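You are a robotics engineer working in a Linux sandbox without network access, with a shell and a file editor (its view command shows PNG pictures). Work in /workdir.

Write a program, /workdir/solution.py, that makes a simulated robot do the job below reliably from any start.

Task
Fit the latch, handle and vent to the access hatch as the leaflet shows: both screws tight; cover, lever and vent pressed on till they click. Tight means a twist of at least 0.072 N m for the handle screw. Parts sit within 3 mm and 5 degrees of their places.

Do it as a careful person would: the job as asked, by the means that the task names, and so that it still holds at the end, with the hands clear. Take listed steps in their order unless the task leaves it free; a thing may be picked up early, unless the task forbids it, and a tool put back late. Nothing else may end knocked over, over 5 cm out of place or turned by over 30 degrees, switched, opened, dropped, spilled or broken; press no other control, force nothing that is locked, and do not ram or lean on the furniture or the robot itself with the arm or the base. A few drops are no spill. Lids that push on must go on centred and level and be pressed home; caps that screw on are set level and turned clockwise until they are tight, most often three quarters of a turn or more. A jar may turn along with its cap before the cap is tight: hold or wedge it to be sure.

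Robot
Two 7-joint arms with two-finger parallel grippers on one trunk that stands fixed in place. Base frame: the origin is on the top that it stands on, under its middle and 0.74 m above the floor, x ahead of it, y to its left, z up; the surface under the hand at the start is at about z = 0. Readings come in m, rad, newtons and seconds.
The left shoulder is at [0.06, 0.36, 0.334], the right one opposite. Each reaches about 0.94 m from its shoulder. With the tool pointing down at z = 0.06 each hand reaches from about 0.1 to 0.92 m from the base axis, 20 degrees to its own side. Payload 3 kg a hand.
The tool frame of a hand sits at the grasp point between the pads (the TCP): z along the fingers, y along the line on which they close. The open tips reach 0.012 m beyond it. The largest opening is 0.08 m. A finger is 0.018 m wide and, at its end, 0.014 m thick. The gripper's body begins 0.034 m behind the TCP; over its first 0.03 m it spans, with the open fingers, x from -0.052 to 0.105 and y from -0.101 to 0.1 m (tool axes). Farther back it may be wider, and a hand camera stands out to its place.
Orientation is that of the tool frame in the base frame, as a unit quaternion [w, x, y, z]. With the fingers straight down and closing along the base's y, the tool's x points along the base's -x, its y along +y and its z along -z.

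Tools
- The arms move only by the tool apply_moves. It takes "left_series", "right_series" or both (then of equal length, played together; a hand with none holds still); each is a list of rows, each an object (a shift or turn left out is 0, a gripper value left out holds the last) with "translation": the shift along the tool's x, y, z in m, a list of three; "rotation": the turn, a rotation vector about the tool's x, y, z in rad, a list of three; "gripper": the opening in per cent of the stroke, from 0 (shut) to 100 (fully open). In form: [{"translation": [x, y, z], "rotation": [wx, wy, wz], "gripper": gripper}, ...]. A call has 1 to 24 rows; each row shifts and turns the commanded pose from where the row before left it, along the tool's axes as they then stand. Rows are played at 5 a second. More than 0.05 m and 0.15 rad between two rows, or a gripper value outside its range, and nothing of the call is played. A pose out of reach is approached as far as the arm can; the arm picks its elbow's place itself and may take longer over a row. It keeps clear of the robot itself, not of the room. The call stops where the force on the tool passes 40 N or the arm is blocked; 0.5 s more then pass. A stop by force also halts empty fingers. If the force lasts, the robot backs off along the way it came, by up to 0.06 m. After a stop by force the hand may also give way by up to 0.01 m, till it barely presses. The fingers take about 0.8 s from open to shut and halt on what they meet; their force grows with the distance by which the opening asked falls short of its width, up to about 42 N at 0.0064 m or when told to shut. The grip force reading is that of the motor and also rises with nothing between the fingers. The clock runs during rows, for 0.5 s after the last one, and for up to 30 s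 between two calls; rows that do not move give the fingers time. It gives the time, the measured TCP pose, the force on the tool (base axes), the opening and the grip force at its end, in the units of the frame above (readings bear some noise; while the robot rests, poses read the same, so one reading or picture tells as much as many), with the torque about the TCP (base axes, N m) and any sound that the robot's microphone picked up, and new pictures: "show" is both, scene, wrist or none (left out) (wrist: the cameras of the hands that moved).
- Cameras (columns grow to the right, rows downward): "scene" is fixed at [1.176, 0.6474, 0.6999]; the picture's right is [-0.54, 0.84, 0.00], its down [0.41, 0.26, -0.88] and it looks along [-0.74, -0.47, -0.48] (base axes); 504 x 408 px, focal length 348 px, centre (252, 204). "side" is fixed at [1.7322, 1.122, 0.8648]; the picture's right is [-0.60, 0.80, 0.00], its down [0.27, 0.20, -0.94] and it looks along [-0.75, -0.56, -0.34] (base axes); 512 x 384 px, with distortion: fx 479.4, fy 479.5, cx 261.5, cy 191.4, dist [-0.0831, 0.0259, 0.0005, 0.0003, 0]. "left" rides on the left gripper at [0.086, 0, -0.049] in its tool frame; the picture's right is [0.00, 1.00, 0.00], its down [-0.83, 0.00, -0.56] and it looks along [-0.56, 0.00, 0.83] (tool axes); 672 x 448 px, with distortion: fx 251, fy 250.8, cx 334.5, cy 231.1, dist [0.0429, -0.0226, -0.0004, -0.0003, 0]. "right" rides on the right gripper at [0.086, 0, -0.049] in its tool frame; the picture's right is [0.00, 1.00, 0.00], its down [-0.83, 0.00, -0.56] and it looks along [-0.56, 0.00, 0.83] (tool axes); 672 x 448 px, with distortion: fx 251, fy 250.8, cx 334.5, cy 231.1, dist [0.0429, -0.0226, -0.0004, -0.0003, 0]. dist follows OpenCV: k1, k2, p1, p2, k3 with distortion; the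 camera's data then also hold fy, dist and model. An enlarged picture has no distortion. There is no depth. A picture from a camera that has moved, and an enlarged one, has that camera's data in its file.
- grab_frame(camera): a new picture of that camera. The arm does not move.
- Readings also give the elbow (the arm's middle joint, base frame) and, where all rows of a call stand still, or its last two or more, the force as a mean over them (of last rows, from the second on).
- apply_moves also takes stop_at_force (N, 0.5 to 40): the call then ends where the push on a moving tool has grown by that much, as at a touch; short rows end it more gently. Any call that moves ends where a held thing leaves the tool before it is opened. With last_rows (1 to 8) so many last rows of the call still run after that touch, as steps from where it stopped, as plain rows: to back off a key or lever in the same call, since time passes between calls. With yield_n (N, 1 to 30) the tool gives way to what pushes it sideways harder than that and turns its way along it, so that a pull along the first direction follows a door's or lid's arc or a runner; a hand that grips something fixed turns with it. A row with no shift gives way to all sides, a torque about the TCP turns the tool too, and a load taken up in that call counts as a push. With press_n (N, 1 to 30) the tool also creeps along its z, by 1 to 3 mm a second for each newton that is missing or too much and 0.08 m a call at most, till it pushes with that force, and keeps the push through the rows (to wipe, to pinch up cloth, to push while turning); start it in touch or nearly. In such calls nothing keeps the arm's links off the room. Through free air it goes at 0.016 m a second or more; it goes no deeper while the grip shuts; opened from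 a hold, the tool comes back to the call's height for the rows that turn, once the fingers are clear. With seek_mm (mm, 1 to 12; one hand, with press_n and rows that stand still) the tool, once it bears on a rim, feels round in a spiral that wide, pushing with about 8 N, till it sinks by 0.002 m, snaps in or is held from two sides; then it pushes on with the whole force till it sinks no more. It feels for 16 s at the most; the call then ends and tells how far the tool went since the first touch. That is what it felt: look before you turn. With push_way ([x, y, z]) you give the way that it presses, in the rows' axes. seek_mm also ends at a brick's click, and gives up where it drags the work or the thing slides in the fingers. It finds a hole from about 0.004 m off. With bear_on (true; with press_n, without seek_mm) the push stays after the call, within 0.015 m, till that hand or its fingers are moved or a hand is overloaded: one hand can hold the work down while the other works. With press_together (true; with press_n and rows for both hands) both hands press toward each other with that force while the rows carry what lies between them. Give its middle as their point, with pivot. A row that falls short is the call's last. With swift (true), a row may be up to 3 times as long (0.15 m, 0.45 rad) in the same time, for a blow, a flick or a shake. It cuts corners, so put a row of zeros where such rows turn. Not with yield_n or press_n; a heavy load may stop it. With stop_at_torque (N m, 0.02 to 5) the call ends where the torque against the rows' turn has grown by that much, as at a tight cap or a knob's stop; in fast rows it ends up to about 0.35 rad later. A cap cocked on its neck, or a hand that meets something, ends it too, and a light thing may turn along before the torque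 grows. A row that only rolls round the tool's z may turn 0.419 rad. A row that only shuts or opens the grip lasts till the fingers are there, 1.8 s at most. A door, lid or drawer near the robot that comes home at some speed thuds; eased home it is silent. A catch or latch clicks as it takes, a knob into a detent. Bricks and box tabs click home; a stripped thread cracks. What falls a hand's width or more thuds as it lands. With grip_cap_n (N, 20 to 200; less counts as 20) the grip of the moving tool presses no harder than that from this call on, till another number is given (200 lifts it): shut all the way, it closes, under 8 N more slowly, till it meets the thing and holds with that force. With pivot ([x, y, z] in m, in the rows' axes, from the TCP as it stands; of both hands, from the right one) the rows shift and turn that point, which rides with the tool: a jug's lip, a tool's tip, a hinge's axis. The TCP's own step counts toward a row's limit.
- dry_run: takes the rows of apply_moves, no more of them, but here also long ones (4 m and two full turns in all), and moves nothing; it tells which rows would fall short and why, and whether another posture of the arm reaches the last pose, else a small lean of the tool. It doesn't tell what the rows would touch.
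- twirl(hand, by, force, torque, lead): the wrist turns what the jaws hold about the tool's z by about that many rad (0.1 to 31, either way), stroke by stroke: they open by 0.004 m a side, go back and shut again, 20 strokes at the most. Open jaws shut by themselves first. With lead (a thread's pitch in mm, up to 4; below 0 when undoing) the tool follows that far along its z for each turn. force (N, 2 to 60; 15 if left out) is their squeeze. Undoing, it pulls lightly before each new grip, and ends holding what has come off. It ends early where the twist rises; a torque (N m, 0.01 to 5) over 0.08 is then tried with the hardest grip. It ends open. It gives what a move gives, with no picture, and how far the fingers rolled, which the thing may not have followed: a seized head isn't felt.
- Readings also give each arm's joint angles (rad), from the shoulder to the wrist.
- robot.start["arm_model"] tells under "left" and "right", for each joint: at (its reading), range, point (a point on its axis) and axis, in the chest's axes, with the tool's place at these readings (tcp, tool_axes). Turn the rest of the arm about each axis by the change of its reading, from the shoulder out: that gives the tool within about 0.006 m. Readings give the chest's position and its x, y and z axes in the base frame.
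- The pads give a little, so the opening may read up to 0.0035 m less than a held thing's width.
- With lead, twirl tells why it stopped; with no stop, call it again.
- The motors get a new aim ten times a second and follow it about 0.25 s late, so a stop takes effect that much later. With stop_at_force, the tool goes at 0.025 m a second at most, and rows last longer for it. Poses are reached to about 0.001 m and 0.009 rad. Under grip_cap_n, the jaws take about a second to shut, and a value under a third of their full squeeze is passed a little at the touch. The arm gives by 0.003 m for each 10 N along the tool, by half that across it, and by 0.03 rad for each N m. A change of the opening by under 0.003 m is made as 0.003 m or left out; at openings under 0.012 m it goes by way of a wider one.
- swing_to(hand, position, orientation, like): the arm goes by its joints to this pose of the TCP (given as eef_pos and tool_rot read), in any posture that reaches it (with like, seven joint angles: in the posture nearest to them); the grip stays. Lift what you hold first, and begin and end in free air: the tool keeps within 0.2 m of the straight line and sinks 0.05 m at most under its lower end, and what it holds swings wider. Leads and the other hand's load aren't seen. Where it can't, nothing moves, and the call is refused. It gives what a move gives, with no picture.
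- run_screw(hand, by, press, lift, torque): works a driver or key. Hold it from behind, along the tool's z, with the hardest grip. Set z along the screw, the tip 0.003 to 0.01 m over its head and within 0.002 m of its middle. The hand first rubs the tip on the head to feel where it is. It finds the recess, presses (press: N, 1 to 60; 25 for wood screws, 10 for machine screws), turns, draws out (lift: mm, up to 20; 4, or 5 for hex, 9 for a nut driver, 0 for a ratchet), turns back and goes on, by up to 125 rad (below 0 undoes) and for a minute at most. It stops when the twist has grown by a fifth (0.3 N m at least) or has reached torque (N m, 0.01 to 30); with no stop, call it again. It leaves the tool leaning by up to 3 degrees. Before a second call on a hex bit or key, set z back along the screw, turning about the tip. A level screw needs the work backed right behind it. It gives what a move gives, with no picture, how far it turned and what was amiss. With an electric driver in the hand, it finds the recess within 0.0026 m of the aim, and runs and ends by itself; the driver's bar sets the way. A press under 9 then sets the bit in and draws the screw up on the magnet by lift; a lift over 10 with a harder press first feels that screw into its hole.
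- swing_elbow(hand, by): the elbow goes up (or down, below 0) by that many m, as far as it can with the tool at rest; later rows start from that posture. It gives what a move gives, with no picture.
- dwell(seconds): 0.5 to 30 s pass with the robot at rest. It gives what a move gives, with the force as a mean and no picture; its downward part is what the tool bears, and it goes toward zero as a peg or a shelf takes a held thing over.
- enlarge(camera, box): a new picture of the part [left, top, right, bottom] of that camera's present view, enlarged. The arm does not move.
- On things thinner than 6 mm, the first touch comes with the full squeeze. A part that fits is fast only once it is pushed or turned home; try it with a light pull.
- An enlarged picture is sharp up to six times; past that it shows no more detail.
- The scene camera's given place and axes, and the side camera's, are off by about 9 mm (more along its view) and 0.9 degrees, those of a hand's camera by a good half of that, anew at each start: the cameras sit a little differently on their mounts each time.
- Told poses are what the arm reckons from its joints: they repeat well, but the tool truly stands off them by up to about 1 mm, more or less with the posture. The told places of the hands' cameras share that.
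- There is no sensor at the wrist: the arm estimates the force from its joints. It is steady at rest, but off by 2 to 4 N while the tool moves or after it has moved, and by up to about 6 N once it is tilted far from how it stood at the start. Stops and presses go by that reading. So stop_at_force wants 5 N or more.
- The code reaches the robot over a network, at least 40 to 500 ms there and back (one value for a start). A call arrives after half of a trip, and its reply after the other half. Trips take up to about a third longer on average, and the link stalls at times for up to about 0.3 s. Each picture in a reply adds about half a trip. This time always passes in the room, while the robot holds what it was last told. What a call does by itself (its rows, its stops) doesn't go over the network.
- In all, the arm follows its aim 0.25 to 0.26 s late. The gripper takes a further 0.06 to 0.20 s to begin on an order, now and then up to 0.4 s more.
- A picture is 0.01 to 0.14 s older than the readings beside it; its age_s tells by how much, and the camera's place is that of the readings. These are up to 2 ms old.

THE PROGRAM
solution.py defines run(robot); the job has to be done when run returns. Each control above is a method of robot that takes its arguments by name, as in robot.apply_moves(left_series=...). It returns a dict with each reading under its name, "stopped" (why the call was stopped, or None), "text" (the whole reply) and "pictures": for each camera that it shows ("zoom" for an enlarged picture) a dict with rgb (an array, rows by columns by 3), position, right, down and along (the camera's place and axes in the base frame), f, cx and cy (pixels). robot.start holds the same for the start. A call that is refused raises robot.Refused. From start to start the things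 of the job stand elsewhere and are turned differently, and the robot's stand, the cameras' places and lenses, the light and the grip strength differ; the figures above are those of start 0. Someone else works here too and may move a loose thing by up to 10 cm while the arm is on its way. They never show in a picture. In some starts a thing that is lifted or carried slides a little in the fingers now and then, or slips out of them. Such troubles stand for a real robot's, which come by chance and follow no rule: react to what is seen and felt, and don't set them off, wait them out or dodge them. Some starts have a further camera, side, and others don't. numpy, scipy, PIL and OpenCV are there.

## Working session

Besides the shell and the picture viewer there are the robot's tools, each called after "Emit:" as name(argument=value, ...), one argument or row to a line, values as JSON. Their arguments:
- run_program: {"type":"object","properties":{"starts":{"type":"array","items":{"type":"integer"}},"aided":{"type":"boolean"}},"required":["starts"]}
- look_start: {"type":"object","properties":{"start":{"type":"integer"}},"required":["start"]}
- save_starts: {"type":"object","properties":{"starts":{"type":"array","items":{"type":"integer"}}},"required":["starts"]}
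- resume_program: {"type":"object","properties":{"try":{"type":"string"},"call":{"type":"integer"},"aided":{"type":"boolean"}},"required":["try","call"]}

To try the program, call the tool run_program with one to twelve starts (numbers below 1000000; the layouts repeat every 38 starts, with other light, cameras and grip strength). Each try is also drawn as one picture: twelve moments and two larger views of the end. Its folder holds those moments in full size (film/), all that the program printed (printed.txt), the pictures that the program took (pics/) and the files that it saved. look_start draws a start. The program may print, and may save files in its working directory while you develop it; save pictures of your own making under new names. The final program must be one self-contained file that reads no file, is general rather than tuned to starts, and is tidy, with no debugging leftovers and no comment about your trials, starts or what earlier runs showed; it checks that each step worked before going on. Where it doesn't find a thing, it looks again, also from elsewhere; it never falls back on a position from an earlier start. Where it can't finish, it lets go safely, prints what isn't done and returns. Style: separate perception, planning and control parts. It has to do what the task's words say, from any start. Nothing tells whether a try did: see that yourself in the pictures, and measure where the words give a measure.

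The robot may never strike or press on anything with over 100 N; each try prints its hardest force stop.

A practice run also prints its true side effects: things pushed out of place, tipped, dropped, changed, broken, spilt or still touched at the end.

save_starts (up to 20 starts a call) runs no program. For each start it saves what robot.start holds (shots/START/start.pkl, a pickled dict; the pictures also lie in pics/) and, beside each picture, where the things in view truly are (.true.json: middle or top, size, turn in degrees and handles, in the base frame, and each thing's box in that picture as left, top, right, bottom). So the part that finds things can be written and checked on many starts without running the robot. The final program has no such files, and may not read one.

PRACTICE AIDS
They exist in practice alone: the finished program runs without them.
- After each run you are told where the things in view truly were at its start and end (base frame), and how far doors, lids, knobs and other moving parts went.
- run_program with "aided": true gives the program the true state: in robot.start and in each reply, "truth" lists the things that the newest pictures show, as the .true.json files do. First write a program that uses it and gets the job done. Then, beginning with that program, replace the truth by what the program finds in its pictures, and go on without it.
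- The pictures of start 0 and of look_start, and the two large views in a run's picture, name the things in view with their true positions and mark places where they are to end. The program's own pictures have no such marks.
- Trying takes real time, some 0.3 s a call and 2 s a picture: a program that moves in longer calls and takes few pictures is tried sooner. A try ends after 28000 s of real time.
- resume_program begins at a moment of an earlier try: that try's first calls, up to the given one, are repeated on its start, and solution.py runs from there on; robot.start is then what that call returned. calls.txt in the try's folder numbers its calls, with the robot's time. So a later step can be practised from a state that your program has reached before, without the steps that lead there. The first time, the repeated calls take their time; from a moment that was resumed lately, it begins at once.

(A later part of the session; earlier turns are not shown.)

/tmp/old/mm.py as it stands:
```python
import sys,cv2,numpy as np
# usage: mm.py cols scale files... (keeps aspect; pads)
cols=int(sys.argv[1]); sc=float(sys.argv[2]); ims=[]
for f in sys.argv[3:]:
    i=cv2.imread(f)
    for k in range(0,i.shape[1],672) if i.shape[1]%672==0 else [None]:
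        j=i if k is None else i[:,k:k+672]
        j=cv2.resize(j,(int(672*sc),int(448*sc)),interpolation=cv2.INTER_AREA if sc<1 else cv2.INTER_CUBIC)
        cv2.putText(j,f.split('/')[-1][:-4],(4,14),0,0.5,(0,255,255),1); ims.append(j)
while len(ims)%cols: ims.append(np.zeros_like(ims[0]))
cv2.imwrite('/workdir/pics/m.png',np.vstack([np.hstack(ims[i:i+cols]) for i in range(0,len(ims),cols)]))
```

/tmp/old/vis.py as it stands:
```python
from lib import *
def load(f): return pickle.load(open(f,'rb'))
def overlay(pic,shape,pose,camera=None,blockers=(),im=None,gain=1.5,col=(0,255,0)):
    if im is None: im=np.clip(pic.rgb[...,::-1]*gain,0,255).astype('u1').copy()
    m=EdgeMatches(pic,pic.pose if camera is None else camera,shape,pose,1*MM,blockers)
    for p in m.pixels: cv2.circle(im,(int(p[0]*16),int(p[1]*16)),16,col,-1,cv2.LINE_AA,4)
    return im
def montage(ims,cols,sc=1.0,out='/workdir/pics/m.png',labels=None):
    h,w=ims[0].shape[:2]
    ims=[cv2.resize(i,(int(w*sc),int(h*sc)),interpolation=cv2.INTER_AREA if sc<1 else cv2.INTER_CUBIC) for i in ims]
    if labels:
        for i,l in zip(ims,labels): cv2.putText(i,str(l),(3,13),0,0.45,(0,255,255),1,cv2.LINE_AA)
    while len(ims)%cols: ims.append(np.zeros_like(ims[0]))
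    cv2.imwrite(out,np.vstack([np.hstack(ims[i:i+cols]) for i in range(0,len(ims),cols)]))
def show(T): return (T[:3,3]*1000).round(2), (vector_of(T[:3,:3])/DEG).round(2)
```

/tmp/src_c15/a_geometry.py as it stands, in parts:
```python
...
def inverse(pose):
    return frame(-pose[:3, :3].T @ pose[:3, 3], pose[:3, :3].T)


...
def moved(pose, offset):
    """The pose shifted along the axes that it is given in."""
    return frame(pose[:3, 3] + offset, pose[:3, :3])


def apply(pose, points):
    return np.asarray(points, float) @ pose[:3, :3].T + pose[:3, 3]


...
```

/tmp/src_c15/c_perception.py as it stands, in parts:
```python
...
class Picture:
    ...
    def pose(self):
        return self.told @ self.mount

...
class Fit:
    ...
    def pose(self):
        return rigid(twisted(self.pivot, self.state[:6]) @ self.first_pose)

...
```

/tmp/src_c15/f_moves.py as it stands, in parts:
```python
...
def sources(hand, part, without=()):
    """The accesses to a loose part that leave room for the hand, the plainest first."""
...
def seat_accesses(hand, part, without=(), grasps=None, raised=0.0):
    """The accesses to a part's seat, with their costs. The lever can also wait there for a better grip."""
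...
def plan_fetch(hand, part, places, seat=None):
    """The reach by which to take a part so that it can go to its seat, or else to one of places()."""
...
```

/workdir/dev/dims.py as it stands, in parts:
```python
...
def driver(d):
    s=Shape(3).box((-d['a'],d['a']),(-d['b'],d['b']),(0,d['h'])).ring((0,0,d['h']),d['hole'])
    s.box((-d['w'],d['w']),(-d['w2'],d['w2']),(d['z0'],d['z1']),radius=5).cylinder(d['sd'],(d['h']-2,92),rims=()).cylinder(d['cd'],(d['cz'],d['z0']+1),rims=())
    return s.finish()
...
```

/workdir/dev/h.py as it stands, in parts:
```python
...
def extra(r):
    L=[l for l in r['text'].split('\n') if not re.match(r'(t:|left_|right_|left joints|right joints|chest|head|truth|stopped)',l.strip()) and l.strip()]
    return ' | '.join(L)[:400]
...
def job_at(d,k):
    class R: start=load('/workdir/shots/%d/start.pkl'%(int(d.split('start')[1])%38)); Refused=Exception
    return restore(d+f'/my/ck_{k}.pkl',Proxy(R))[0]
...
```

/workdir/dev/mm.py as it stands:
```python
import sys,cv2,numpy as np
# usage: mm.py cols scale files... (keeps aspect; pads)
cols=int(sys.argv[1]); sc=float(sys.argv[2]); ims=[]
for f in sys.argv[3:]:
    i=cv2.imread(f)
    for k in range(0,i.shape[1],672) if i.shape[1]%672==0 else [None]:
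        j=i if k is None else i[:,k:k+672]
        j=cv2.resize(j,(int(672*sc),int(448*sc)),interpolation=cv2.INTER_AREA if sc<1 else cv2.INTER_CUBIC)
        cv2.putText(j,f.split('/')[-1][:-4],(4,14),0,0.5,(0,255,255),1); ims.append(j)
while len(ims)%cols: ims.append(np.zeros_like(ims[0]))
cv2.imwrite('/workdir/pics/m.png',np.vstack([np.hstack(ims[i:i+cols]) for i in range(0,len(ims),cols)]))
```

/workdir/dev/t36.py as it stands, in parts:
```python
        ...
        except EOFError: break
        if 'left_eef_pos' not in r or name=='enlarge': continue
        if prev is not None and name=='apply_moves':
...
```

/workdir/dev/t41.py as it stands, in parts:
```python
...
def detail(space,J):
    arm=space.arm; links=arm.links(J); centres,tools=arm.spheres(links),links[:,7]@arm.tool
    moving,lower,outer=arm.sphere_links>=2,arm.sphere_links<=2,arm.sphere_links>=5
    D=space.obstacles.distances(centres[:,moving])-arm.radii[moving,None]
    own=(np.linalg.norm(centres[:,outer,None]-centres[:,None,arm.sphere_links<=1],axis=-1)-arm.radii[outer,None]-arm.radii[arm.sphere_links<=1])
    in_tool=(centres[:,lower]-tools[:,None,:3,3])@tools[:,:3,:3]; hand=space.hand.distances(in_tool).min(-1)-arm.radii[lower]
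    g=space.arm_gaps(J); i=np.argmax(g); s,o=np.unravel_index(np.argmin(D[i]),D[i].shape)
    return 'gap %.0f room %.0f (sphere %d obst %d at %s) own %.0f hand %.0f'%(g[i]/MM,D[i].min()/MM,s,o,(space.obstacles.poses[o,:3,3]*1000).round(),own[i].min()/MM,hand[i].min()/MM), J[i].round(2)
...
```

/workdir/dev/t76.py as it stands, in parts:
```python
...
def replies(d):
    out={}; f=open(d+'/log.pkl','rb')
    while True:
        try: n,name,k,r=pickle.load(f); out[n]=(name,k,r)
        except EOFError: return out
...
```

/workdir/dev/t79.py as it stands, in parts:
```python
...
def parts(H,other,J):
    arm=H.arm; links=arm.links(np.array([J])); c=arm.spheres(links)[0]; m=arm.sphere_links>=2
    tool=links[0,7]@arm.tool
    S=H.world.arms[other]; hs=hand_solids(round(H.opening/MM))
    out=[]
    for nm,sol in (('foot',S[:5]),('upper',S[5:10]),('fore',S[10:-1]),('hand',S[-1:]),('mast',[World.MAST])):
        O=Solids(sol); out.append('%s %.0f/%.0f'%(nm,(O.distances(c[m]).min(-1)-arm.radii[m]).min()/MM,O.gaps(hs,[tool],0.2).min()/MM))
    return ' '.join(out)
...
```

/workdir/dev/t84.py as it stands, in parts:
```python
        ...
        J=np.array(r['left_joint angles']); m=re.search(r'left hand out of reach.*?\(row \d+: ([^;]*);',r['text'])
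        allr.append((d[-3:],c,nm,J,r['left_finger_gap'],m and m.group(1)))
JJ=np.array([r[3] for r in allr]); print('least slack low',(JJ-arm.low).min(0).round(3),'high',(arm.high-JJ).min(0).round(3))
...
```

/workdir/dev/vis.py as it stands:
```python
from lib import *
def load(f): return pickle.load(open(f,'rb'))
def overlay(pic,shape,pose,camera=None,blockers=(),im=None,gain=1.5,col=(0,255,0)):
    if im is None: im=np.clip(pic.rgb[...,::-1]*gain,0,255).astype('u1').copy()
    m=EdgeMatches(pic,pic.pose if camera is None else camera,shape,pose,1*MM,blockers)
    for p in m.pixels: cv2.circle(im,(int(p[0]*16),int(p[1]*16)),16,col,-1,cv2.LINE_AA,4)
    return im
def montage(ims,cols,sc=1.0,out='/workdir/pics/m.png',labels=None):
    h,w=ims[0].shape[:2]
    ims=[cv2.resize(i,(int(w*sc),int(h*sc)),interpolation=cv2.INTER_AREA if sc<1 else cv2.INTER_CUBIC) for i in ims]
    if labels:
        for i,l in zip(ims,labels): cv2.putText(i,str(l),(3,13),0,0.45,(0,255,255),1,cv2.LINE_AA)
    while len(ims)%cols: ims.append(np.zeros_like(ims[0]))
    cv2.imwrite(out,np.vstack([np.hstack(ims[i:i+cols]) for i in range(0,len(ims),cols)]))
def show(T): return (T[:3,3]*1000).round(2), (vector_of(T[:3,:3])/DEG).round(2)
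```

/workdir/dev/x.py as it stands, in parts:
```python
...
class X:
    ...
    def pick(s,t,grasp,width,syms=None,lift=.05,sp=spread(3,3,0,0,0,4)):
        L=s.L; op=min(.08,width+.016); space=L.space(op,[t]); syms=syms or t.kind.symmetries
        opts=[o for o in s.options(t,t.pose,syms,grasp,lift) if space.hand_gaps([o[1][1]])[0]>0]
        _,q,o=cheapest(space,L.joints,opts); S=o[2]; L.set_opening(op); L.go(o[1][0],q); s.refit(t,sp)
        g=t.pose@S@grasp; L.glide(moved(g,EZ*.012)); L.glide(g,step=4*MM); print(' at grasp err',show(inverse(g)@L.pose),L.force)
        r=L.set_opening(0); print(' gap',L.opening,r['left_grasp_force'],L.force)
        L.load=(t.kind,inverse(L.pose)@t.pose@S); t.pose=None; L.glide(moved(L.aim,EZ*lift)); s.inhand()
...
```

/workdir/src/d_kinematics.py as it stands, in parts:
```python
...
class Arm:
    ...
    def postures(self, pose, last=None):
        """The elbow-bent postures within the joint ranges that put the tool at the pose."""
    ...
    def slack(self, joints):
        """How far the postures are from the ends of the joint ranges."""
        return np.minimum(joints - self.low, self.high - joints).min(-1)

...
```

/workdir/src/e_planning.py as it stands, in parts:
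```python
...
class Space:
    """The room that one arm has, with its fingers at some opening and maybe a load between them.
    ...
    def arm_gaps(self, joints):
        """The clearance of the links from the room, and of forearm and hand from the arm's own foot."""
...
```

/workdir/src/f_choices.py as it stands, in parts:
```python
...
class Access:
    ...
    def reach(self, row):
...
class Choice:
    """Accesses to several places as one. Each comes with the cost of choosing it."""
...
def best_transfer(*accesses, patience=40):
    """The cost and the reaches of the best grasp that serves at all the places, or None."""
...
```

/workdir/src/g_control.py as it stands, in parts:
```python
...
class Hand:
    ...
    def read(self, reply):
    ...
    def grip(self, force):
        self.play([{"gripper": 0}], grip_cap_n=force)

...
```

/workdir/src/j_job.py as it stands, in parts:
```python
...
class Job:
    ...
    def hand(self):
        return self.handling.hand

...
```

```bash
cd /workdir; grep -v "^ *$" runs/038_start262/log.txt | cut -c1-200 | awk '/^STEP 2/{p=1} p' | grep -v "locate_hatch\|review " | head -70; cat dev/h.py | head -60
```

```text
STEP 2 fit the spindle real 185
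  #101 t163 18 confirm spindle s0.78 sh0.80 d [0.0 0.2 0.6][0.3 0.1 4.1]
  #101 t163 TAKE spindle lean 22 open 16  tcp [0.0 1.1 29.8]
  #106 t178 19 glance spindle s0.91 sh0.77 d [0.2 0.0 0.6][0.0 -0.0 -5.0]
  #109 t183 REPLY row 1 (left hand): the force on the tool passed its limit at  z 70.4 F [0.9 -1.3 2.3]
  #111 t186 20 measure_load spindle s0.42 sh0.64 d [-0.3 -0.5 0.2][0.4 -1.2 -0.1]
  #111 t186 21 measure_load spindle s0.41 sh0.77 d [-2.4 -0.0 2.5][-0.4 -2.1 0.3]
  #111 t186 22 measure_load spindle s0.53 sh0.74 d [-1.5 1.2 -5.1][-2.8 -16.4 0.3]
  #111 t186 gap 8.7
  #114 t191 23 measure_load spindle s0.45 sh0.74 d [0.4 -0.3 0.5][0.5 1.1 0.3]
  #114 t191 24 measure_load spindle s0.54 sh0.73 d [-0.8 -0.2 0.8][-0.1 -1.0 -0.5]
  #114 t191 25 measure_load spindle s0.58 sh0.84 d [4.0 -1.0 3.9][2.5 6.0 -1.2]
  #115 t191 26 refit_hatch hatch s0.97 sh0.27 d [0.6 0.1 -0.0][0.0 0.0 -0.1]
  #117 t193 27 measure_load spindle s0.53 sh0.75 d [-0.8 -0.1 -0.1][-0.5 -1.6 0.8]
  #117 t193 28 measure_load spindle s0.55 sh0.60 d [-6.9 0.5 10.4][0.0 0.9 0.3]
  #117 t193 29 measure_load spindle s0.79 sh0.70 d [-4.2 1.2 0.2][-2.2 -11.4 -0.2]
  #118 t193 30 refit_hatch hatch s0.97 sh0.27 d [0.3 0.1 -0.0][-0.0 0.0 0.0]
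  #118 t193 SLID the spindle has slid in the fingers
  #121 t196 31 measure_load spindle s0.75 sh0.74 d [0.8 -0.4 1.1][-0.2 2.2 1.1]
  #121 t196 32 measure_load spindle s0.72 sh0.63 d [-0.6 -0.1 0.1][-0.1 0.4 0.3]
  #122 t196 33 refit_hatch hatch s0.91 sh0.24 d [0.1 -0.1 -0.0][-0.0 -0.0 -0.0]
  #124 t198 34 measure_load spindle s0.71 sh0.78 d [0.7 -0.5 0.9][0.2 1.8 1.1]
  #124 t198 35 measure_load spindle s0.70 sh0.66 d [-0.1 -0.1 0.3][0.3 -0.6 -0.2]
  #125 t198 36 refit_hatch hatch s0.92 sh0.26 d [-0.3 -0.0 -0.0][-0.0 0.0 0.0]
  #127 t203 LETGO spindle lean 47 F [-0.3 -1.5 -1.2] at [-62.3 38.0 54.6][-0.2 0.2 -90.2]
  #134 t212 37 refit_hatch hatch s0.91 sh0.18 d [-1.1 -0.2 -0.0][-0.0 0.0 -0.0]
  #134 t212 38 inspect spindle s0.27 sh0.63 d [0.1 0.2 1.2][-1.1 -1.3 1.5]
  #134 t212 39 inspect spindle s0.27 sh0.60 d [-3.8 -0.1 0.5][-1.3 -3.9 3.4]
Trouble while trying to fit the spindle: the spindle is not at its seat.
  #142 t223 41 refit_hatch hatch s0.95 sh0.29 d [-0.1 0.0 0.0][0.0 0.0 -0.0]
  #142 t223 42 inspect spindle s0.21 sh0.62 d [0.8 0.3 -2.3][0.7 -0.7 -0.8]
  #142 t223 43 inspect spindle s0.23 sh0.54 d [-2.5 -3.5 -2.5][-5.0 -0.6 1.7]
  #152 t239 44 confirm spindle s0.23 sh1.00 d [-0.4 -0.1 -0.1][-0.0 0.2 -0.5]
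  #152 t239 45 confirm spindle s0.29 sh1.00 d [-0.6 1.3 -4.0][-26.1 9.1 5.0]
  #156 t246 46 confirm spindle s0.36 sh1.00 d [-1.7 -3.0 0.0][0.2 -0.0 4.1]
  #156 t246 47 confirm spindle s0.48 sh1.00 d [-4.6 -6.2 -5.2][13.4 -5.8 3.6]
  #160 t251 48 confirm spindle s0.14 sh0.97 d [-0.3 -2.4 0.0][-0.0 -0.0 5.6]
  #160 t251 49 confirm spindle s0.24 sh1.00 d [-1.8 -0.8 0.9][1.1 6.9 -4.3]
  #199 t310 51 confirm spindle s0.56 sh1.00 d [2.0 1.0 -0.2][0.2 -0.1 0.3]
  #199 t310 52 confirm spindle s0.48 sh1.00 d [-0.9 -0.7 -0.4][0.1 -18.4 0.1]
  #207 t322 53 confirm spindle s0.48 sh1.00 d [2.3 0.3 -0.3][0.1 -0.0 0.3]
  #207 t322 54 confirm spindle s0.48 sh1.00 d [-0.0 0.2 0.4][1.6 -24.1 -1.1]
  #212 t330 55 confirm spindle s0.43 sh1.00 d [-0.2 -1.4 0.1][-0.2 0.0 -0.5]
  #212 t330 56 confirm spindle s0.63 sh0.68 d [-1.2 -4.1 -3.6][-9.2 -1.0 -0.1]
  #221 t349 57 confirm spindle s0.57 sh1.00 d [1.9 0.1 -0.2][-0.0 -0.3 5.9]
  #221 t349 58 confirm spindle s0.31 sh1.00 d [-4.0 -7.2 -6.8][2.2 -6.9 6.2]
  #227 t355 59 confirm spindle s0.48 sh1.00 d [2.9 -0.1 -0.2][-0.1 -0.6 1.7]
  #227 t355 60 confirm spindle s0.38 sh1.00 d [2.2 -1.0 -2.8][8.0 13.9 1.5]
  #234 t364 61 confirm spindle s0.26 sh0.91 d [0.1 -2.6 -0.1][-0.0 -0.0 0.2]
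  #234 t364 62 confirm spindle s0.32 sh0.87 d [-7.3 -5.3 -8.8][5.8 0.7 2.8]
  #234 t364 MAKEWAY spindle False
Trouble while trying to fit the spindle: the hand can't get at the spindle.
  #264 t422 REST left None
  #282 t451 CALIB right [0.9 2.8 0.4][0.3 0.8 0.8]
  #288 t459 72 take_driver driver s0.92 sh0.88 d [1.4 -0.2 -0.0][-0.3 0.2 80.0]
  #288 t459 TAKE driver lean 0 open 62  tcp [0.0 0.0 195.0]
  #291 t464 73 glance driver s0.95 sh0.92 d [-0.1 -0.1 0.0][-0.0 -0.0 -0.2]
  #296 t473 74 measure_load driver s0.93 sh0.93 d [-0.3 0.2 -0.3][-0.1 -0.3 0.1]
  #296 t473 75 measure_load driver s0.85 sh0.93 d [-1.1 -0.0 -1.3][0.0 -0.5 0.1]
  #296 t473 gap 41.8
  #296 t473 REST right driver
  #306 t492 76 confirm spindle s0.49 sh1.00 d [1.9 0.9 -0.0][0.0 0.2 -0.0]
  #306 t492 77 confirm spindle s0.51 sh1.00 d [-0.4 0.2 -1.9][0.0 12.9 0.0]
  #311 t498 78 confirm spindle s0.44 sh1.00 d [2.4 -1.5 -0.1][-0.1 0.1 0.1]
  #311 t498 79 confirm spindle s0.56 sh1.00 d [-2.1 -1.6 -3.5][-0.1 -23.4 -0.0]
  #325 t522 80 confirm spindle s0.62 sh1.00 d [0.7 0.6 -0.3][0.1 -0.2 -0.6]
  #325 t522 81 confirm spindle s0.69 sh1.00 d [1.0 0.7 -5.5][0.1 -15.1 -0.7]
  #331 t530 82 confirm spindle s0.52 sh1.00 d [2.2 -1.5 -0.3][0.1 -0.4 -0.5]
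  #331 t530 83 confirm spindle s0.62 sh1.00 d [2.5 -1.9 -6.4][0.1 -15.1 -0.6]
  #364 t590 85 confirm spindle s0.48 sh1.00 d [0.0 -0.3 0.1][0.0 -0.1 -0.0]
# dev harness: counting proxy, checkpoints, truth conversion
from vis import *
class Proxy:
    def __init__(s,robot,n0=0,verbose=False):
        s._r=robot; s.start=robot.start; s.Refused=robot.Refused; s.n=n0; s.truth={}; s.verbose=verbose; s.last=robot.start; s.note(robot.start)
    def note(s,r):
        for t in r.get('truth') or []:
            k=t['name']
            if k=='handle screw': continue
            s.truth[k]=t
        sc=[t for t in r.get('truth') or [] if t['name']=='handle screw']
        if sc: s.truth['screws']=sc
    def __getattr__(s,name):
        if name.startswith('_'): raise AttributeError(name)
        f=getattr(s._r,name)
        def call(**k):
            try: r=f(**k)
            except s.Refused as e:
                h=k.get('hand','left'); print('REFUSED',name,{a:np.round(b,3).tolist() if not isinstance(b,str) and a[-6:]!='series' else '' for a,b in k.items()},'from',s.last.get(h+'_joint angles'),s.last.get(h+'_eef_pos'),e); raise
            s.n+=1; s.note(r)
            with open('log.pkl','ab') as o: pickle.dump((s.n,name,k,{a:b for a,b in r.items() if a!='pictures'}),o)
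            if 't' in r: s.last=r
            if s.verbose and name not in('enlarge',): print('   #',s.n,name,r.get('t'),r.get('stopped') or '',extra(r))
            return r
        return call
import re
def extra(r):
    L=[l for l in r['text'].split('\n') if not re.match(r'(t:|left_|right_|left joints|right joints|chest|head|truth|stopped)',l.strip()) and l.strip()]
    return ' | '.join(L)[:400]
NAMES=dict(hatch='access hatch',latch='tubular latch',spindle='square spindle',cassette='spring cassette',plate='inner rose plate',cover='rose cover',lever='lever handle',vent='round vent',driver='electric cross screwdriver')
def tpose(n,t):
    c=t['centre']; y=t['yaw']*DEG
    if n=='hatch': return flat(c[0],c[1],0,y+np.pi)@shift(y=.0045)
    if n=='latch': return flat(c[0],c[1],0,y+np.pi)@shift(y=-.026)
    if n=='spindle': return flat(*c,y)
    if n=='lever': return flat(c[0],c[1],c[2]-.022,y+np.pi/2)@shift(x=-.051)
    if n=='driver': return flat(c[0],c[1],.006,y+np.pi)
    return flat(c[0],c[1],0,y)
def tline(t): return f"{t['name']}: {[round(x*1000) for x in t['centre']]} yaw {t['yaw']} tilt {t['tilt']} z {t['foot_top_z']}" if 'centre' in t and 'yaw' in t else str(t)[:200]
def keep(tag,pic):
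    os.makedirs('my',exist_ok=True); pickle.dump(pic,open(f'my/{tag}.pkl','wb'))
    cv2.imwrite(f'my/{tag}.png',np.clip(pic.rgb[...,::-1]*1.4,0,255).astype('u1'))
def checkpoint(tag,robot,state):
    os.makedirs('my',exist_ok=True)
    class P(pickle.Pickler):
        def persistent_id(s,o):
            if o is robot: return 'robot'
            if isinstance(o,Kind): return 'K'+o.name
            if isinstance(o,Seat): return 'S%d'%[x is o for x in SEATS].index(True)
    P(open(f'my/ck_{tag}.pkl','wb')).dump((robot.n,robot.truth,state)); print(' ck',tag,'call',robot.n)
def restore(path,robot):
    import lib
    class U(pickle.Unpickler):
        def persistent_load(s,p): return robot if p=='robot' else SEATS[int(p[1:])] if p[0]=='S' else getattr(lib,p[1:].upper())
    n,tr,state=U(open(path,'rb')).load(); robot.n=n; robot.truth.update(tr); return state
import json,glob
def zooms(d,m=None):
    out=[]
    for f in sorted(glob.glob(d+'/pics/*_zoom.json')):
        p=Picture(dict(json.load(open(f)),rgb=cv2.imread(f[:-4]+'png')[...,::-1]),m); p.name=os.path.basename(f)[:3]; out.append(p)
```

```bash
cd /workdir/runs/038_start262/my; python3 /workdir/dev/mm.py 2 0.55 018_confirm* 019_glance* 022_measure* 025_measure* 029_measure* 034_measure* 038_inspect* 051_confirm* 056_confirm* 081_confirm*; grep -n "^10[5-9]\|^11[01]" ../calls.txt | cut -c1-200
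```

```text
105:105 178.1 s swing_to
106:106 178.2 s enlarge
107:107 179.7 s apply_moves
108:108 182.3 s apply_moves
109:109 183.3 s apply_moves
110:110 185.9 s apply_moves
111:111 186.0 s enlarge
1050:1050 1753.7 s enlarge
1051:1051 1755.2 s swing_to
1052:1052 1755.3 s enlarge
1053:1053 1758.4 s swing_to
1054:1054 1759.8 s swing_to
1055:1055 1759.9 s enlarge
1056:1056 1764.7 s swing_to
1057:1057 1764.8 s enlarge
1058:1058 1770.1 s swing_to
1059:1059 1770.2 s enlarge
1060:1060 1772.0 s swing_to
1061:1061 1772.1 s enlarge
1062:1062 1775.8 s swing_to
1063:1063 1776.0 s enlarge
1064:1064 1778.8 s swing_to
1065:1065 1778.9 s enlarge
1066:1066 1781.6 s swing_to
1067:1067 1782.8 s swing_to
1068:1068 1782.9 s enlarge
1069:1069 1785.6 s swing_to
1070:1070 1785.7 s enlarge
1071:1071 1787.3 s swing_to
1072:1072 1787.4 s enlarge
1073:1073 1791.1 s swing_to
1074:1074 1791.2 s enlarge
1075:1075 1794.1 s swing_to
1076:1076 1794.2 s enlarge
1077:1077 1799.1 s swing_to
1078:1078 1801.6 s swing_to
1079:1079 1801.7 s enlarge
1080:1080 1805.9 s swing_to
1081:1081 1806.0 s enlarge
1082:1082 1808.2 s swing_to
1083:1083 1808.3 s enlarge
1084:1084 1810.2 s swing_to
1085:1085 1810.3 s enlarge
1086:1086 1813.3 s swing_to
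1087:1087 1813.4 s enlarge
1088:1088 1815.9 s swing_to
1089:1089 1816.2 s enlarge
1090:1090 1820.8 s swing_to
1091:1091 1820.9 s enlarge
1092:1092 1823.4 s swing_to
1093:1093 1823.5 s enlarge
1094:1094 1834.0 s swing_to
1095:1095 1834.1 s enlarge
1096:1096 1838.5 s swing_to
1097:1097 1838.6 s enlarge
1098:1098 1841.2 s swing_to
1099:1099 1841.3 s enlarge
1100:1100 1844.7 s swing_to
1101:1101 1844.8 s enlarge
1102:1102 1847.8 s swing_to
1103:1103 1847.9 s enlarge
1104:1104 1851.6 s swing_to
1105:1105 1851.7 s enlarge
1106:1106 1854.9 s swing_to
1107:1107 1855.0 s enlarge
1108:1108 1857.0 s swing_to
1109:1109 1858.3 s swing_to
1110:1110 1858.4 s enlarge
1111:1111 1861.0 s swing_to
1112:1112 1861.1 s enlarge
1113:1113 1862.7 s swing_to
1114:1114 1862.8 s enlarge
1115:1115 1866.2 s swing_to
1116:1116 1866.3 s enlarge
1117:1117 1868.4 s swing_to
1118:1118 1868.5 s enlarge
1119:1119 1870.6 s swing_to
```

View /workdir/pics/m.png

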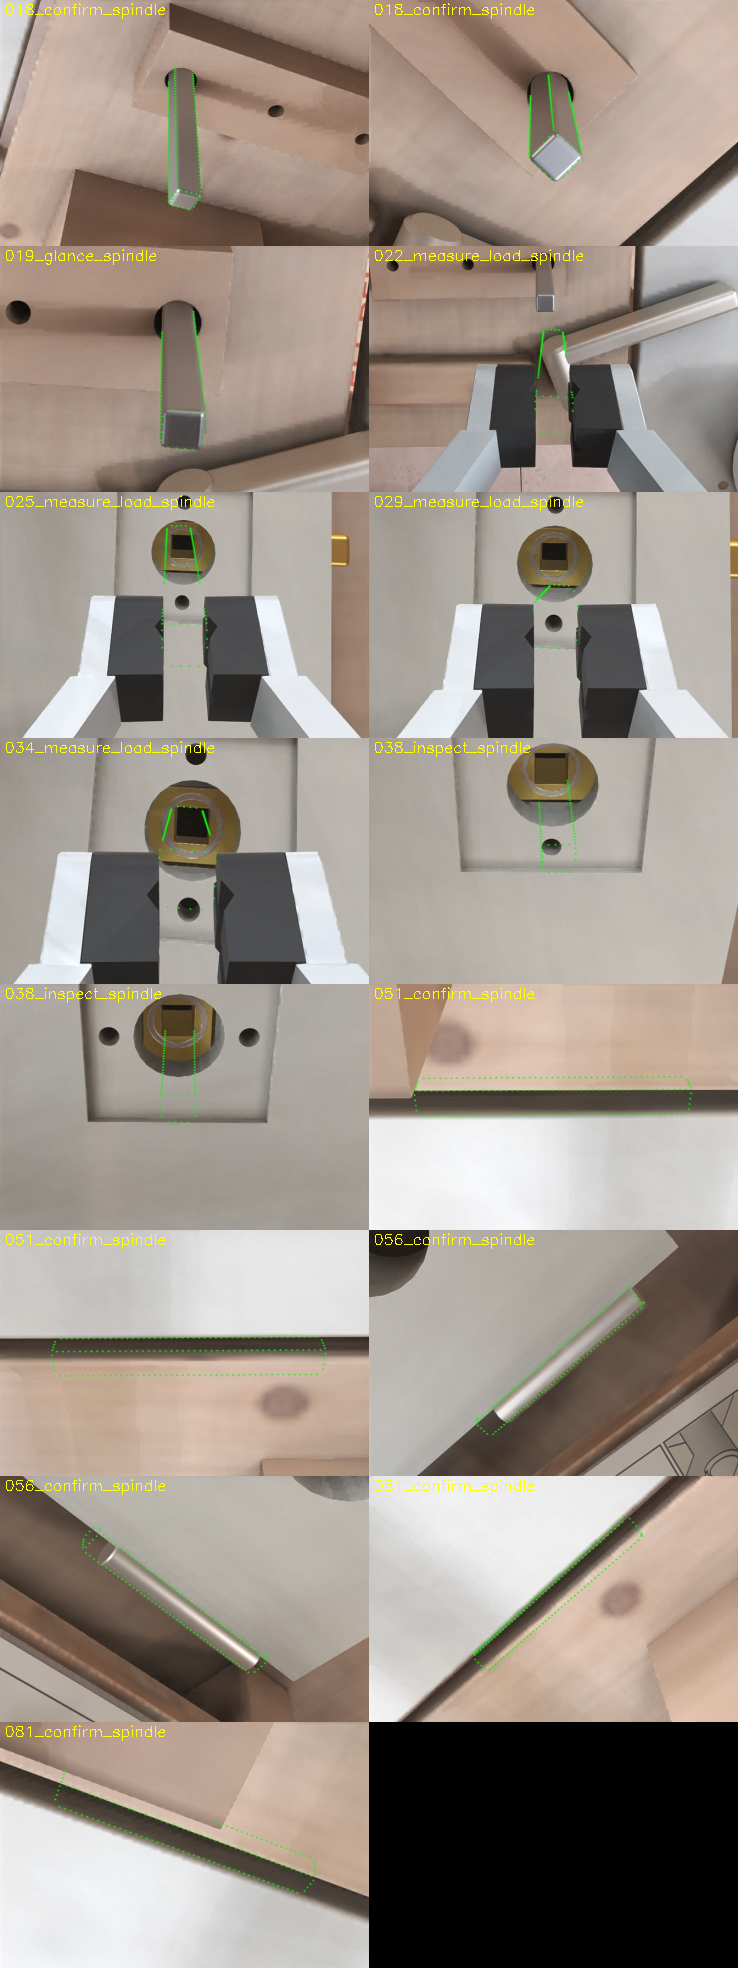

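```bash
cd /workdir/dev; sed -n 60,120p h.py; cat t76.py | head -30; cat > t90.py <<'E'
from t76 import *
R=replies('/workdir/runs/038_start262')
for c in (107,108,109,110):
    nm,k,r=R[c]; print(c,nm,{a:(b if a[-6:]!='series' else len(b)) for a,b in k.items()},r['stopped'],r['left_eef_pos'],r['left_finger_gap'],r['left_grasp_force'],r['left_wrist_force']); print('   ',extra(r))
import glob
for d in sorted(glob.glob('/workdir/runs/03[3-8]_*')):
    if not os.path.exists(d+'/log.pkl'): continue
    for c,(nm,k,r) in replies(d).items():
        if nm=='apply_moves' and 'grip_cap_n' in k and r['stopped']: print(d[-3:],c,r['stopped'][:150])
E
timeout 500 python3 t90.py
```

```text
        p=Picture(dict(json.load(open(f)),rgb=cv2.imread(f[:-4]+'png')[...,::-1]),m); p.name=os.path.basename(f)[:3]; out.append(p)
    return out
def job_at(d,k):
    class R: start=load('/workdir/shots/%d/start.pkl'%(int(d.split('start')[1])%38)); Refused=Exception
    return restore(d+f'/my/ck_{k}.pkl',Proxy(R))[0]
def zooms_by_call(d,job):
    calls=[int(l.split()[0]) for l in open(d+'/calls.txt') if 'enlarge' in l and l.split()[0].isdigit()]
    F=sorted(glob.glob(d+'/pics/*_zoom.json'),key=lambda f:int(os.path.basename(f).split('_')[0]))
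    off=np.median(getattr(job.hand,'camera_shifts',[np.zeros(3)]),0)
    class D(dict):
        def __missing__(s,c):
            f=F[calls.index(c)]; j=json.load(open(f)); j['position']=j['position']-off
            s[c]=Picture(dict(j,rgb=cv2.imread(f[:-4]+'png')[...,::-1]),job.hand.mount); return s[c]
    return D()
from h import *
def replies(d):
    out={}; f=open(d+'/log.pkl','rb')
    while True:
        try: n,name,k,r=pickle.load(f); out[n]=(name,k,r)
        except EOFError: return out
def near(job,r,side,without=()):
    H=[h.hand for h in job.pair if h.hand.side==side][0]
    for h in job.pair: h.hand.read(r)
    w=job.world; sp=H.space(None,without); O=sp.obstacles
    print('tcp',(H.pose[:3,3]/MM).round(),'z',H.pose[:3,2].round(2),'y',H.pose[:3,1].round(2),'open %.0f'%(H.opening/MM),'J',H.joints.round(2),'armgap %.0f'%(sp.arm_gaps(H.joints[None])[0]/MM),'F',H.force.round(1),'M',np.round(r[side+'_ft_torque'],2))
    res=[]
    for o in range(len(O.poses)):
        g=Solids([(O.round[o],O.poses[o],O.halves[o])]).gaps(sp.hand,[H.pose])[0]
        if g.min()<0.012: print('   gap %.1f hand solid %d obst at bench'%(g.min()/MM,g.argmin()),(apply(inverse(w.bench),O.poses[o,:3,3])/MM).round(),(O.halves[o]/MM).round())
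    return H
if __name__=='__main__':
    d='/workdir/runs/'+sys.argv[1]; R=replies(d); job=job_at(d,int(sys.argv[2]))
    for c in sys.argv[4:]:
        print(c,R[int(c)][0],R[int(c)][2]['stopped'] and R[int(c)][2]['stopped'][:60]); near(job,R[int(c)][2],sys.argv[3])
107 apply_moves {'left_series': 1} None [0.2603, 0.2133, 0.1103] 0.0161 0.1 [0.8, -2.1, -0.2]
    
108 apply_moves {'left_series': 10, 'stop_at_force': 8} None [0.2603, 0.2132, 0.0701] 0.0161 0.0 [1.7, -1.8, 0.7]
    
109 apply_moves {'left_series': 1, 'grip_cap_n': 200} stopped in row 1 (left hand): the force on the tool passed its limit at 40 N (the readings are from after the stop); the commanded pose is now the measured one [0.2603, 0.2132, 0.0704] 0.0074 42.0 [0.9, -1.3, 2.3]
    stops so far: 1, the hardest at 40 N
110 apply_moves {'left_series': 10} None [0.2606, 0.2142, 0.1402] 0.0087 0.2 [-1.1, -0.8, -0.6]
    stops so far: 1, the hardest at 40 N
262 109 stopped in row 1 (left hand): the force on the tool passed its limit at 40 N (the readings are from after the stop); the commanded pose is now the mea
```

```bash
cd /workdir/dev; cat t41.py | head -50; cat data.py | head -60
```

```text
from t40 import *
def detail(space,J):
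    arm=space.arm; links=arm.links(J); centres,tools=arm.spheres(links),links[:,7]@arm.tool
    moving,lower,outer=arm.sphere_links>=2,arm.sphere_links<=2,arm.sphere_links>=5
    D=space.obstacles.distances(centres[:,moving])-arm.radii[moving,None]
    own=(np.linalg.norm(centres[:,outer,None]-centres[:,None,arm.sphere_links<=1],axis=-1)-arm.radii[outer,None]-arm.radii[arm.sphere_links<=1])
    in_tool=(centres[:,lower]-tools[:,None,:3,3])@tools[:,:3,:3]; hand=space.hand.distances(in_tool).min(-1)-arm.radii[lower]
    g=space.arm_gaps(J); i=np.argmax(g); s,o=np.unravel_index(np.argmin(D[i]),D[i].shape)
    return 'gap %.0f room %.0f (sphere %d obst %d at %s) own %.0f hand %.0f'%(g[i]/MM,D[i].min()/MM,s,o,(space.obstacles.poses[o,:3,3]*1000).round(),own[i].min()/MM,hand[i].min()/MM), J[i].round(2)
if __name__=='__main__':
  for n in (21,3):
    w,L,T=full_world(n); w.is_surveyed=True
    print(n,'bench',show(w.bench),'shoulder',L.arm.shoulder.round(3),'spindle',show(T['spindle'].pose))
    sp=T['spindle']; e=L.space(0.016,[sp]); top=place_of(sp.pose)+EZ*.027
    for lean in (0,15,30):
      for yaw in range(0,360,45):
        t=frame(top,downward(yaw*DEG+yaw_of(w.bench),lean*DEG)); J=L.arm.postures(t); J=J[L.arm.slack(J)>0.1]
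        print(lean,yaw,'handgap %.0f'%(e.hand_gaps([t])[0]/MM),len(J),*(detail(e,J) if len(J) else ()))
from lay import *
def dirs():
    out={}
    for f in sorted(glob.glob('/workdir/runs/*/data.pkl')):
        d=os.path.dirname(f); out[int(d.split('start')[1])%38]=d
    return out
KEYS='hatch driver latch spindle cassette plate screw0 screw1 cover lever vent'.split()
def load_data(d,mount=True):
    D=load(d+'/data.pkl'); z=sorted(glob.glob(d+'/pics/*_zoom.json')); D['m']=m=D['mount'].copy() if mount else np.eye(4)
    rd=lambda f:dict(json.load(open(f)),rgb=cv2.imread(f[:-4]+'png')[...,::-1])
    P=D['P']=collections.defaultdict(list)
    for (tag,n,side,tool,op),f in zip([p for p in D['pics'] if p[0]!='wide'],z):
        p=Picture(rd(f),m); p.tool=tool; p.in_the_way=hand_shape(op).placed(tool)[:9]; P[tag].append(p)
    for side in('left','right'):
        f=sorted(glob.glob(d+f'/pics/*_{side}.json'))[-1]; P['wide'].append(Picture(rd(f)))
    D['by']={t['name']:t for t in D['truth']}
    return D
def cal_data(s):
    d=dirs()[s]; D=load_data(d,False); c=load(d+'/cal.pkl'); D['m'][:]=c['mount']; D['dir']=d
    w=D['w']=World(); w.bench=c['bench']; w.things=[Thing('hatch',HATCH,c['hatch']),Thing('driver',DRIVER,w.bench@DRIVER_IN_HOLDER)]
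    return D
def set_hand(h,P):
    q=h.space().best_posture(h.joints,P)[0]; x,y,z,ww=Rotation.from_matrix(P[:3,:3]).as_quat(); k=h.side
    h.read({k+'_tool_rot':[ww,x,y,z],k+'_eef_pos':P[:3,3],k+'_joint angles':q,k+'_finger_gap':.08,k+'_wrist_force':[0,0,0]})
def full_world(s,side=None):
    d=dirs()[s]; c=load(d+'/cal.pkl'); F=load(d+'/found.pkl')
    class R: start=load(f'/workdir/shots/{s}/start.pkl')
    w=World(); H={k:Hand(R,k,w) for k in('left','right')}; w.bench=c['bench']
    T=dict(zip(KEYS,w.things)); T['hatch'].pose=c['hatch']; T['driver'].pose=w.bench@DRIVER_IN_HOLDER; T['spindle'].pose=w.bench@SPINDLE_IN_HOLDER
    for n,p in F.items(): T[n].pose=p
    main=side or('left' if abs(yaw_of(w.bench))<.3 else 'right'); o=H['right' if main=='left' else 'left']
    set_hand(o,plan_rest(o)); H[main].other=o; o.other=H[main]; return w,H[main],T
```

```bash
cd /workdir/runs/038_start231; ls film | head -20; python3 /workdir/dev/mm.py 2 0.8 my/063_confirm* film/$(ls film | tail -1)
```

```text
00_0s.png
01_48s.png
02_92s.png
03_149s.png
04_236s.png
05_330s.png
06_526s.png
07_687s.png
08_848s.png
09_1062s.png
10_1258s.png
11_1470s.png
```

View /workdir/pics/m.png

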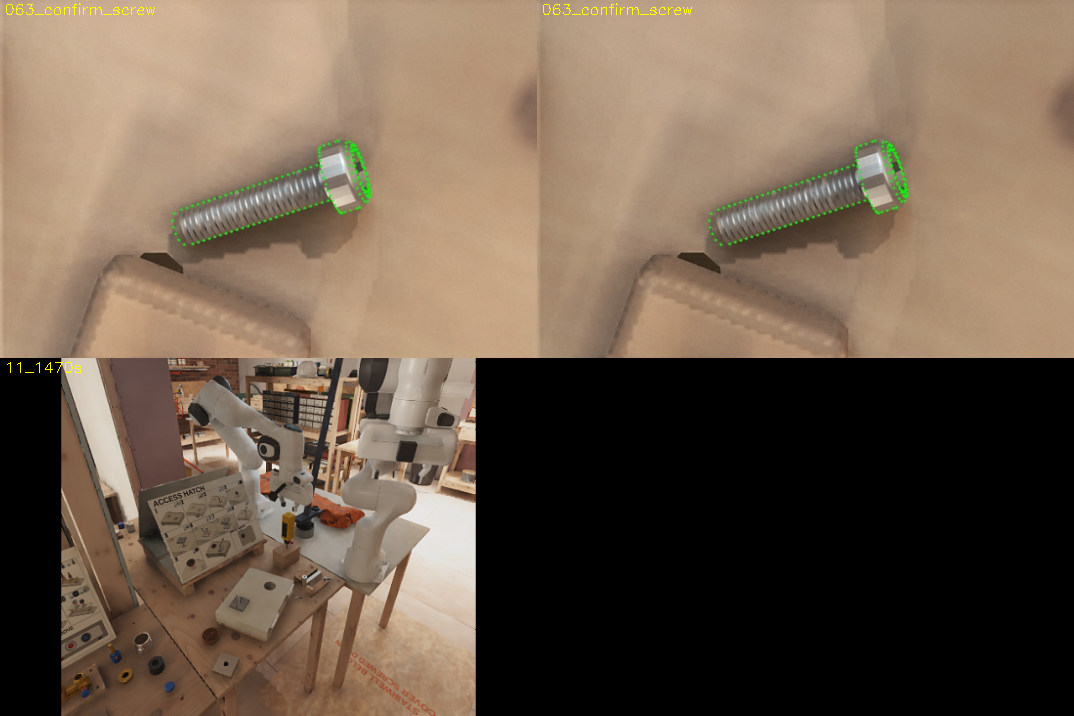

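```bash
cd /workdir/dev; export OMP_NUM_THREADS=1; cat > t91.py <<'E'
from t76 import *
from t41 import detail
d='/workdir/runs/038_start231'; job=job_at(d,5); w=job.world; R=replies(d)
H={h.hand.side:h.hand for h in job.pair}; L=H['left']
bx=lambda p:(apply(inverse(w.bench),p)*1000).round()
for t in w.things: print(t.name,None if t.pose is None else ((t.middle*1000).round(),bx(t.middle)))
s=w.parts[4]; print('axis',s.pose[:3,2].round(2),'shoulder',L.arm.shoulder.round(3))
w.driver.pose=None
for k,acc in enumerate(itertools.islice(sources(L,s),40)):
    rows=np.nonzero(acc.costs<np.inf)[0]; rows=rows[np.argsort(acc.costs[rows])]
    seen=[];ok=0;best=(-1,)
    for row in rows:
        t=acc.tools[row]
        if any(np.sum(t[:3,:3]*u[:3,:3])>2.99 for u in seen): continue
        seen.append(t); J=L.arm.postures(t); J=J[L.arm.slack(J)>0.02]
        if len(J):
            sp=Space(w,L.arm,acc.openings[row],None,[s]); g=sp.arm_gaps(J).max()
            if g>best[0]: best=(g,detail(sp,J)[0],np.arccos(-t[2,2])/DEG,row)
            ok+=g>0 and bool(acc.reach(row))
    print(k,len(rows),len(seen),'ok',ok,best[1:])
E
timeout 550 python3 t91.py
```

```text
hatch (array([512., 197.,  28.]), array([269., 108.,  28.]))
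driver (array([242.,  95., 116.]), array([  0.,   5., 116.]))
latch (array([594., 156.,  33.]), array([352.,  67.,  33.]))
spindle (array([585., 180.,  54.]), array([343.,  91.,  54.]))
cassette (array([585., 180.,  47.]), array([343.,  91.,  47.]))
rose plate (array([585., 180.,  57.]), array([343.,  91.,  57.]))
first screw (array([203., 294.,   4.]), array([-39., 205.,   4.]))
second screw (array([368., 273.,   4.]), array([126., 183.,   4.]))
rose cover (array([732., 297.,   7.]), array([490., 208.,   7.]))
lever (array([254., 244.,  22.]), array([ 12., 154.,  22.]))
vent (array([713., 189.,  10.]), array([470., 100.,  10.]))
axis [-0.65  0.75  0.12] shoulder [0.06  0.36  0.334]
0 38 13 ok 1 ('gap 25 room 51 (sphere 11 obst 27 at [242.  90.  35.]) own 81 hand 25', np.float64(21.692199698452292), np.int64(505))
1 38 13 ok 1 ('gap 25 room 51 (sphere 11 obst 27 at [242.  90.  35.]) own 81 hand 25', np.float64(21.692199698452292), np.int64(505))
2 74 18 ok 1 ('gap 18 room 86 (sphere 11 obst 27 at [242.  90.  35.]) own 58 hand 18', np.float64(14.19219970158794), np.int64(494))
3 60 17 ok 0 ('gap 31 room 45 (sphere 3 obst 4 at [-30.   0. 500.]) own 56 hand 31', np.float64(21.692199698452292), np.int64(505))
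4 58 16 ok 1 ('gap 25 room 52 (sphere 3 obst 4 at [-30.   0. 500.]) own 44 hand 25', np.float64(36.69219969590104), np.int64(151))
5 74 18 ok 0 ('gap 20 room 92 (sphere 13 obst 38 at [406. 258.  36.]) own 59 hand 20', np.float64(14.19219970158794), np.int64(494))
6 28 8 ok 0 ('gap 17 room 41 (sphere 11 obst 27 at [242.  90.  35.]) own 79 hand 17', np.float64(21.692199698452292), np.int64(505))
7 26 7 ok 0 ('gap 21 room 30 (sphere 12 obst 27 at [242.  90.  35.]) own 103 hand 21', np.float64(29.19219969687607), np.int64(140))
8 74 18 ok 0 ('gap 20 room 88 (sphere 13 obst 38 at [406. 258.  36.]) own 60 hand 20', np.float64(14.19219970158794), np.int64(494))
9 74 18 ok 1 ('gap 18 room 76 (sphere 11 obst 27 at [242.  90.  35.]) own 57 hand 18', np.float64(14.19219970158794), np.int64(494))
10 54 16 ok 0 ('gap 26 room 77 (sphere 11 obst 27 at [242.  90.  35.]) own 65 hand 26', np.float64(14.19219970158794), np.int64(494))
11 58 16 ok 1 ('gap 32 room 69 (sphere 3 obst 4 at [-30.   0. 500.]) own 54 hand 32', np.float64(36.69219969590104), np.int64(151))
12 74 19 ok 0 ('gap 26 room 71 (sphere 11 obst 36 at [513. 193.  35.]) own 70 hand 26', np.float64(21.692199698452292), np.int64(505))
13 72 19 ok 0 ('gap 29 room 67 (sphere 11 obst 36 at [513. 193.  35.]) own 78 hand 29', np.float64(21.692199698452292), np.int64(505))
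14 70 18 ok 1 ('gap 20 room 91 (sphere 13 obst 38 at [406. 258.  36.]) own 60 hand 20', np.float64(14.19219970158794), np.int64(494))
15 40 10 ok 0 ('gap 19 room 43 (sphere 11 obst 27 at [242.  90.  35.]) own 86 hand 19', np.float64(21.692199698452292), np.int64(505))
16 38 9 ok 0 ('gap 23 room 31 (sphere 12 obst 27 at [242.  90.  35.]) own 108 hand 25', np.float64(29.19219969687607), np.int64(140))
17 74 18 ok 1 ('gap 23 room 107 (sphere 13 obst 30 at [330. 293.  26.]) own 46 hand 23', np.float64(14.19219970158794), np.int64(494))
18 78 19 ok 1 ('gap 27 room 60 (sphere 12 obst 27 at [242.  90.  35.]) own 83 hand 27', np.float64(21.692199698452292), np.int64(505))
19 38 10 ok 0 ('gap 23 room 67 (sphere 11 obst 36 at [513. 193.  35.]) own 70 hand 23', np.float64(21.692199698452292), np.int64(505))
20 36 9 ok 0 ('gap 1 room 31 (sphere 11 obst 38 at [406. 258.  36.]) own 107 hand 1', np.float64(29.19219969687607), np.int64(140))
21 4 2 ok 0 ('gap -20 room 124 (sphere 13 obst 30 at [330. 293.  26.]) own 43 hand -20', np.float64(6.692199711533339), np.int64(274))
22 4 2 ok 0 ('gap -20 room 123 (sphere 13 obst 30 at [330. 293.  26.]) own 43 hand -20', np.float64(6.692199711533339), np.int64(646))
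23 74 18 ok 1 ('gap 20 room 95 (sphere 13 obst 38 at [406. 258.  36.]) own 59 hand 20', np.float64(14.19219970158794), np.int64(494))
24 74 18 ok 1 ('gap 21 room 90 (sphere 13 obst 38 at [406. 258.  36.]) own 61 hand 21', np.float64(14.19219970158794), np.int64(494))
25 34 10 ok 0 ('gap 22 room 65 (sphere 11 obst 38 at [406. 258.  36.]) own 71 hand 22', np.float64(21.692199698452292), np.int64(505))
26 32 9 ok 0 ('gap -1 room 33 (sphere 11 obst 38 at [406. 258.  36.]) own 105 hand -1', np.float64(29.19219969687607), np.int64(140))
```

```bash
cd /workdir/dev; export OMP_NUM_THREADS=1; cat > t92.py <<'E'
from t76 import *
d='/workdir/runs/038_start231'; job=job_at(d,5); w=job.world; R=replies(d)
H={h.hand.side:h.hand for h in job.pair}; L=H['left']
s=w.parts[4]; w.driver.pose=None
for h in H.values(): h.read(R[274][2])
for dx in ((0,0),(1,0),(1,1),(0,1),(-1,0)):
  p0=s.pose; s.pose=moved(p0,np.array([*dx,0])*MM)
  seat=Choice(seat_accesses(L,s)); stops=functools.cache(functools.partial(rank_stopovers,L,s,seat))
  t0=time.time(); r=plan_fetch(L,s,stops,seat); print(dx,'fetch',r and (r.cost,r.grasp),time.time()-t0)
  for k,acc in enumerate(itertools.islice(sources(L,s),6)):
    rows=np.nonzero(acc.costs<np.inf)[0]
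    print('  ',k,len(rows),'usable grasps',acc.usable.sum(),'best',bool(best_transfer(acc)),'all ok',[(int(acc.grasp[r]),round(np.arccos(-acc.tools[r][2,2])/DEG)) for r in rows if acc.reach(r)])
  s.pose=p0
E
timeout 550 python3 t92.py
```

```text
(0, 0) fetch None 10.970280170440674
   0 38 usable grasps 38 best True all ok [(384, 22), (692, 22)]
   1 38 usable grasps 38 best True all ok [(384, 22), (692, 22)]
   2 74 usable grasps 74 best False all ok [(391, 14), (395, 14), (677, 14), (681, 14)]
   3 60 usable grasps 60 best False all ok []
   4 58 usable grasps 58 best True all ok [(384, 22), (692, 22)]
   5 74 usable grasps 74 best False all ok []
(1, 0) fetch None 9.884415626525879
   0 36 usable grasps 36 best True all ok [(384, 22), (692, 22)]
   1 36 usable grasps 36 best True all ok [(384, 22), (692, 22)]
   2 74 usable grasps 74 best False all ok [(391, 14), (395, 14), (677, 14), (681, 14)]
   3 58 usable grasps 58 best False all ok []
   4 58 usable grasps 58 best True all ok [(384, 22), (692, 22)]
   5 74 usable grasps 74 best False all ok []
(1, 1) fetch None 10.38132905960083
   0 38 usable grasps 38 best True all ok [(384, 22), (692, 22)]
   1 38 usable grasps 38 best True all ok [(384, 22), (692, 22)]
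   2 4 usable grasps 4 best False all ok []
   3 74 usable grasps 74 best False all ok [(391, 14), (395, 14), (677, 14), (681, 14)]
   4 56 usable grasps 56 best False all ok []
   5 58 usable grasps 58 best True all ok [(384, 22), (692, 22)]
(0, 1) fetch None 10.545361757278442
   0 48 usable grasps 48 best True all ok [(384, 22), (692, 22)]
   1 48 usable grasps 48 best True all ok [(384, 22), (692, 22)]
   2 4 usable grasps 4 best False all ok []
   3 74 usable grasps 74 best False all ok [(391, 14), (395, 14), (677, 14), (681, 14)]
   4 64 usable grasps 64 best False all ok []
   5 62 usable grasps 62 best True all ok [(384, 22), (692, 22)]
(-1, 0) fetch None 10.700958251953125
   0 48 usable grasps 48 best True all ok [(384, 22), (692, 22)]
   1 48 usable grasps 48 best True all ok [(384, 22), (692, 22)]
   2 4 usable grasps 4 best False all ok []
   3 74 usable grasps 74 best False all ok [(391, 14), (395, 14), (677, 14), (681, 14)]
   4 64 usable grasps 64 best False all ok []
   5 62 usable grasps 62 best True all ok [(384, 22), (692, 22)]
```

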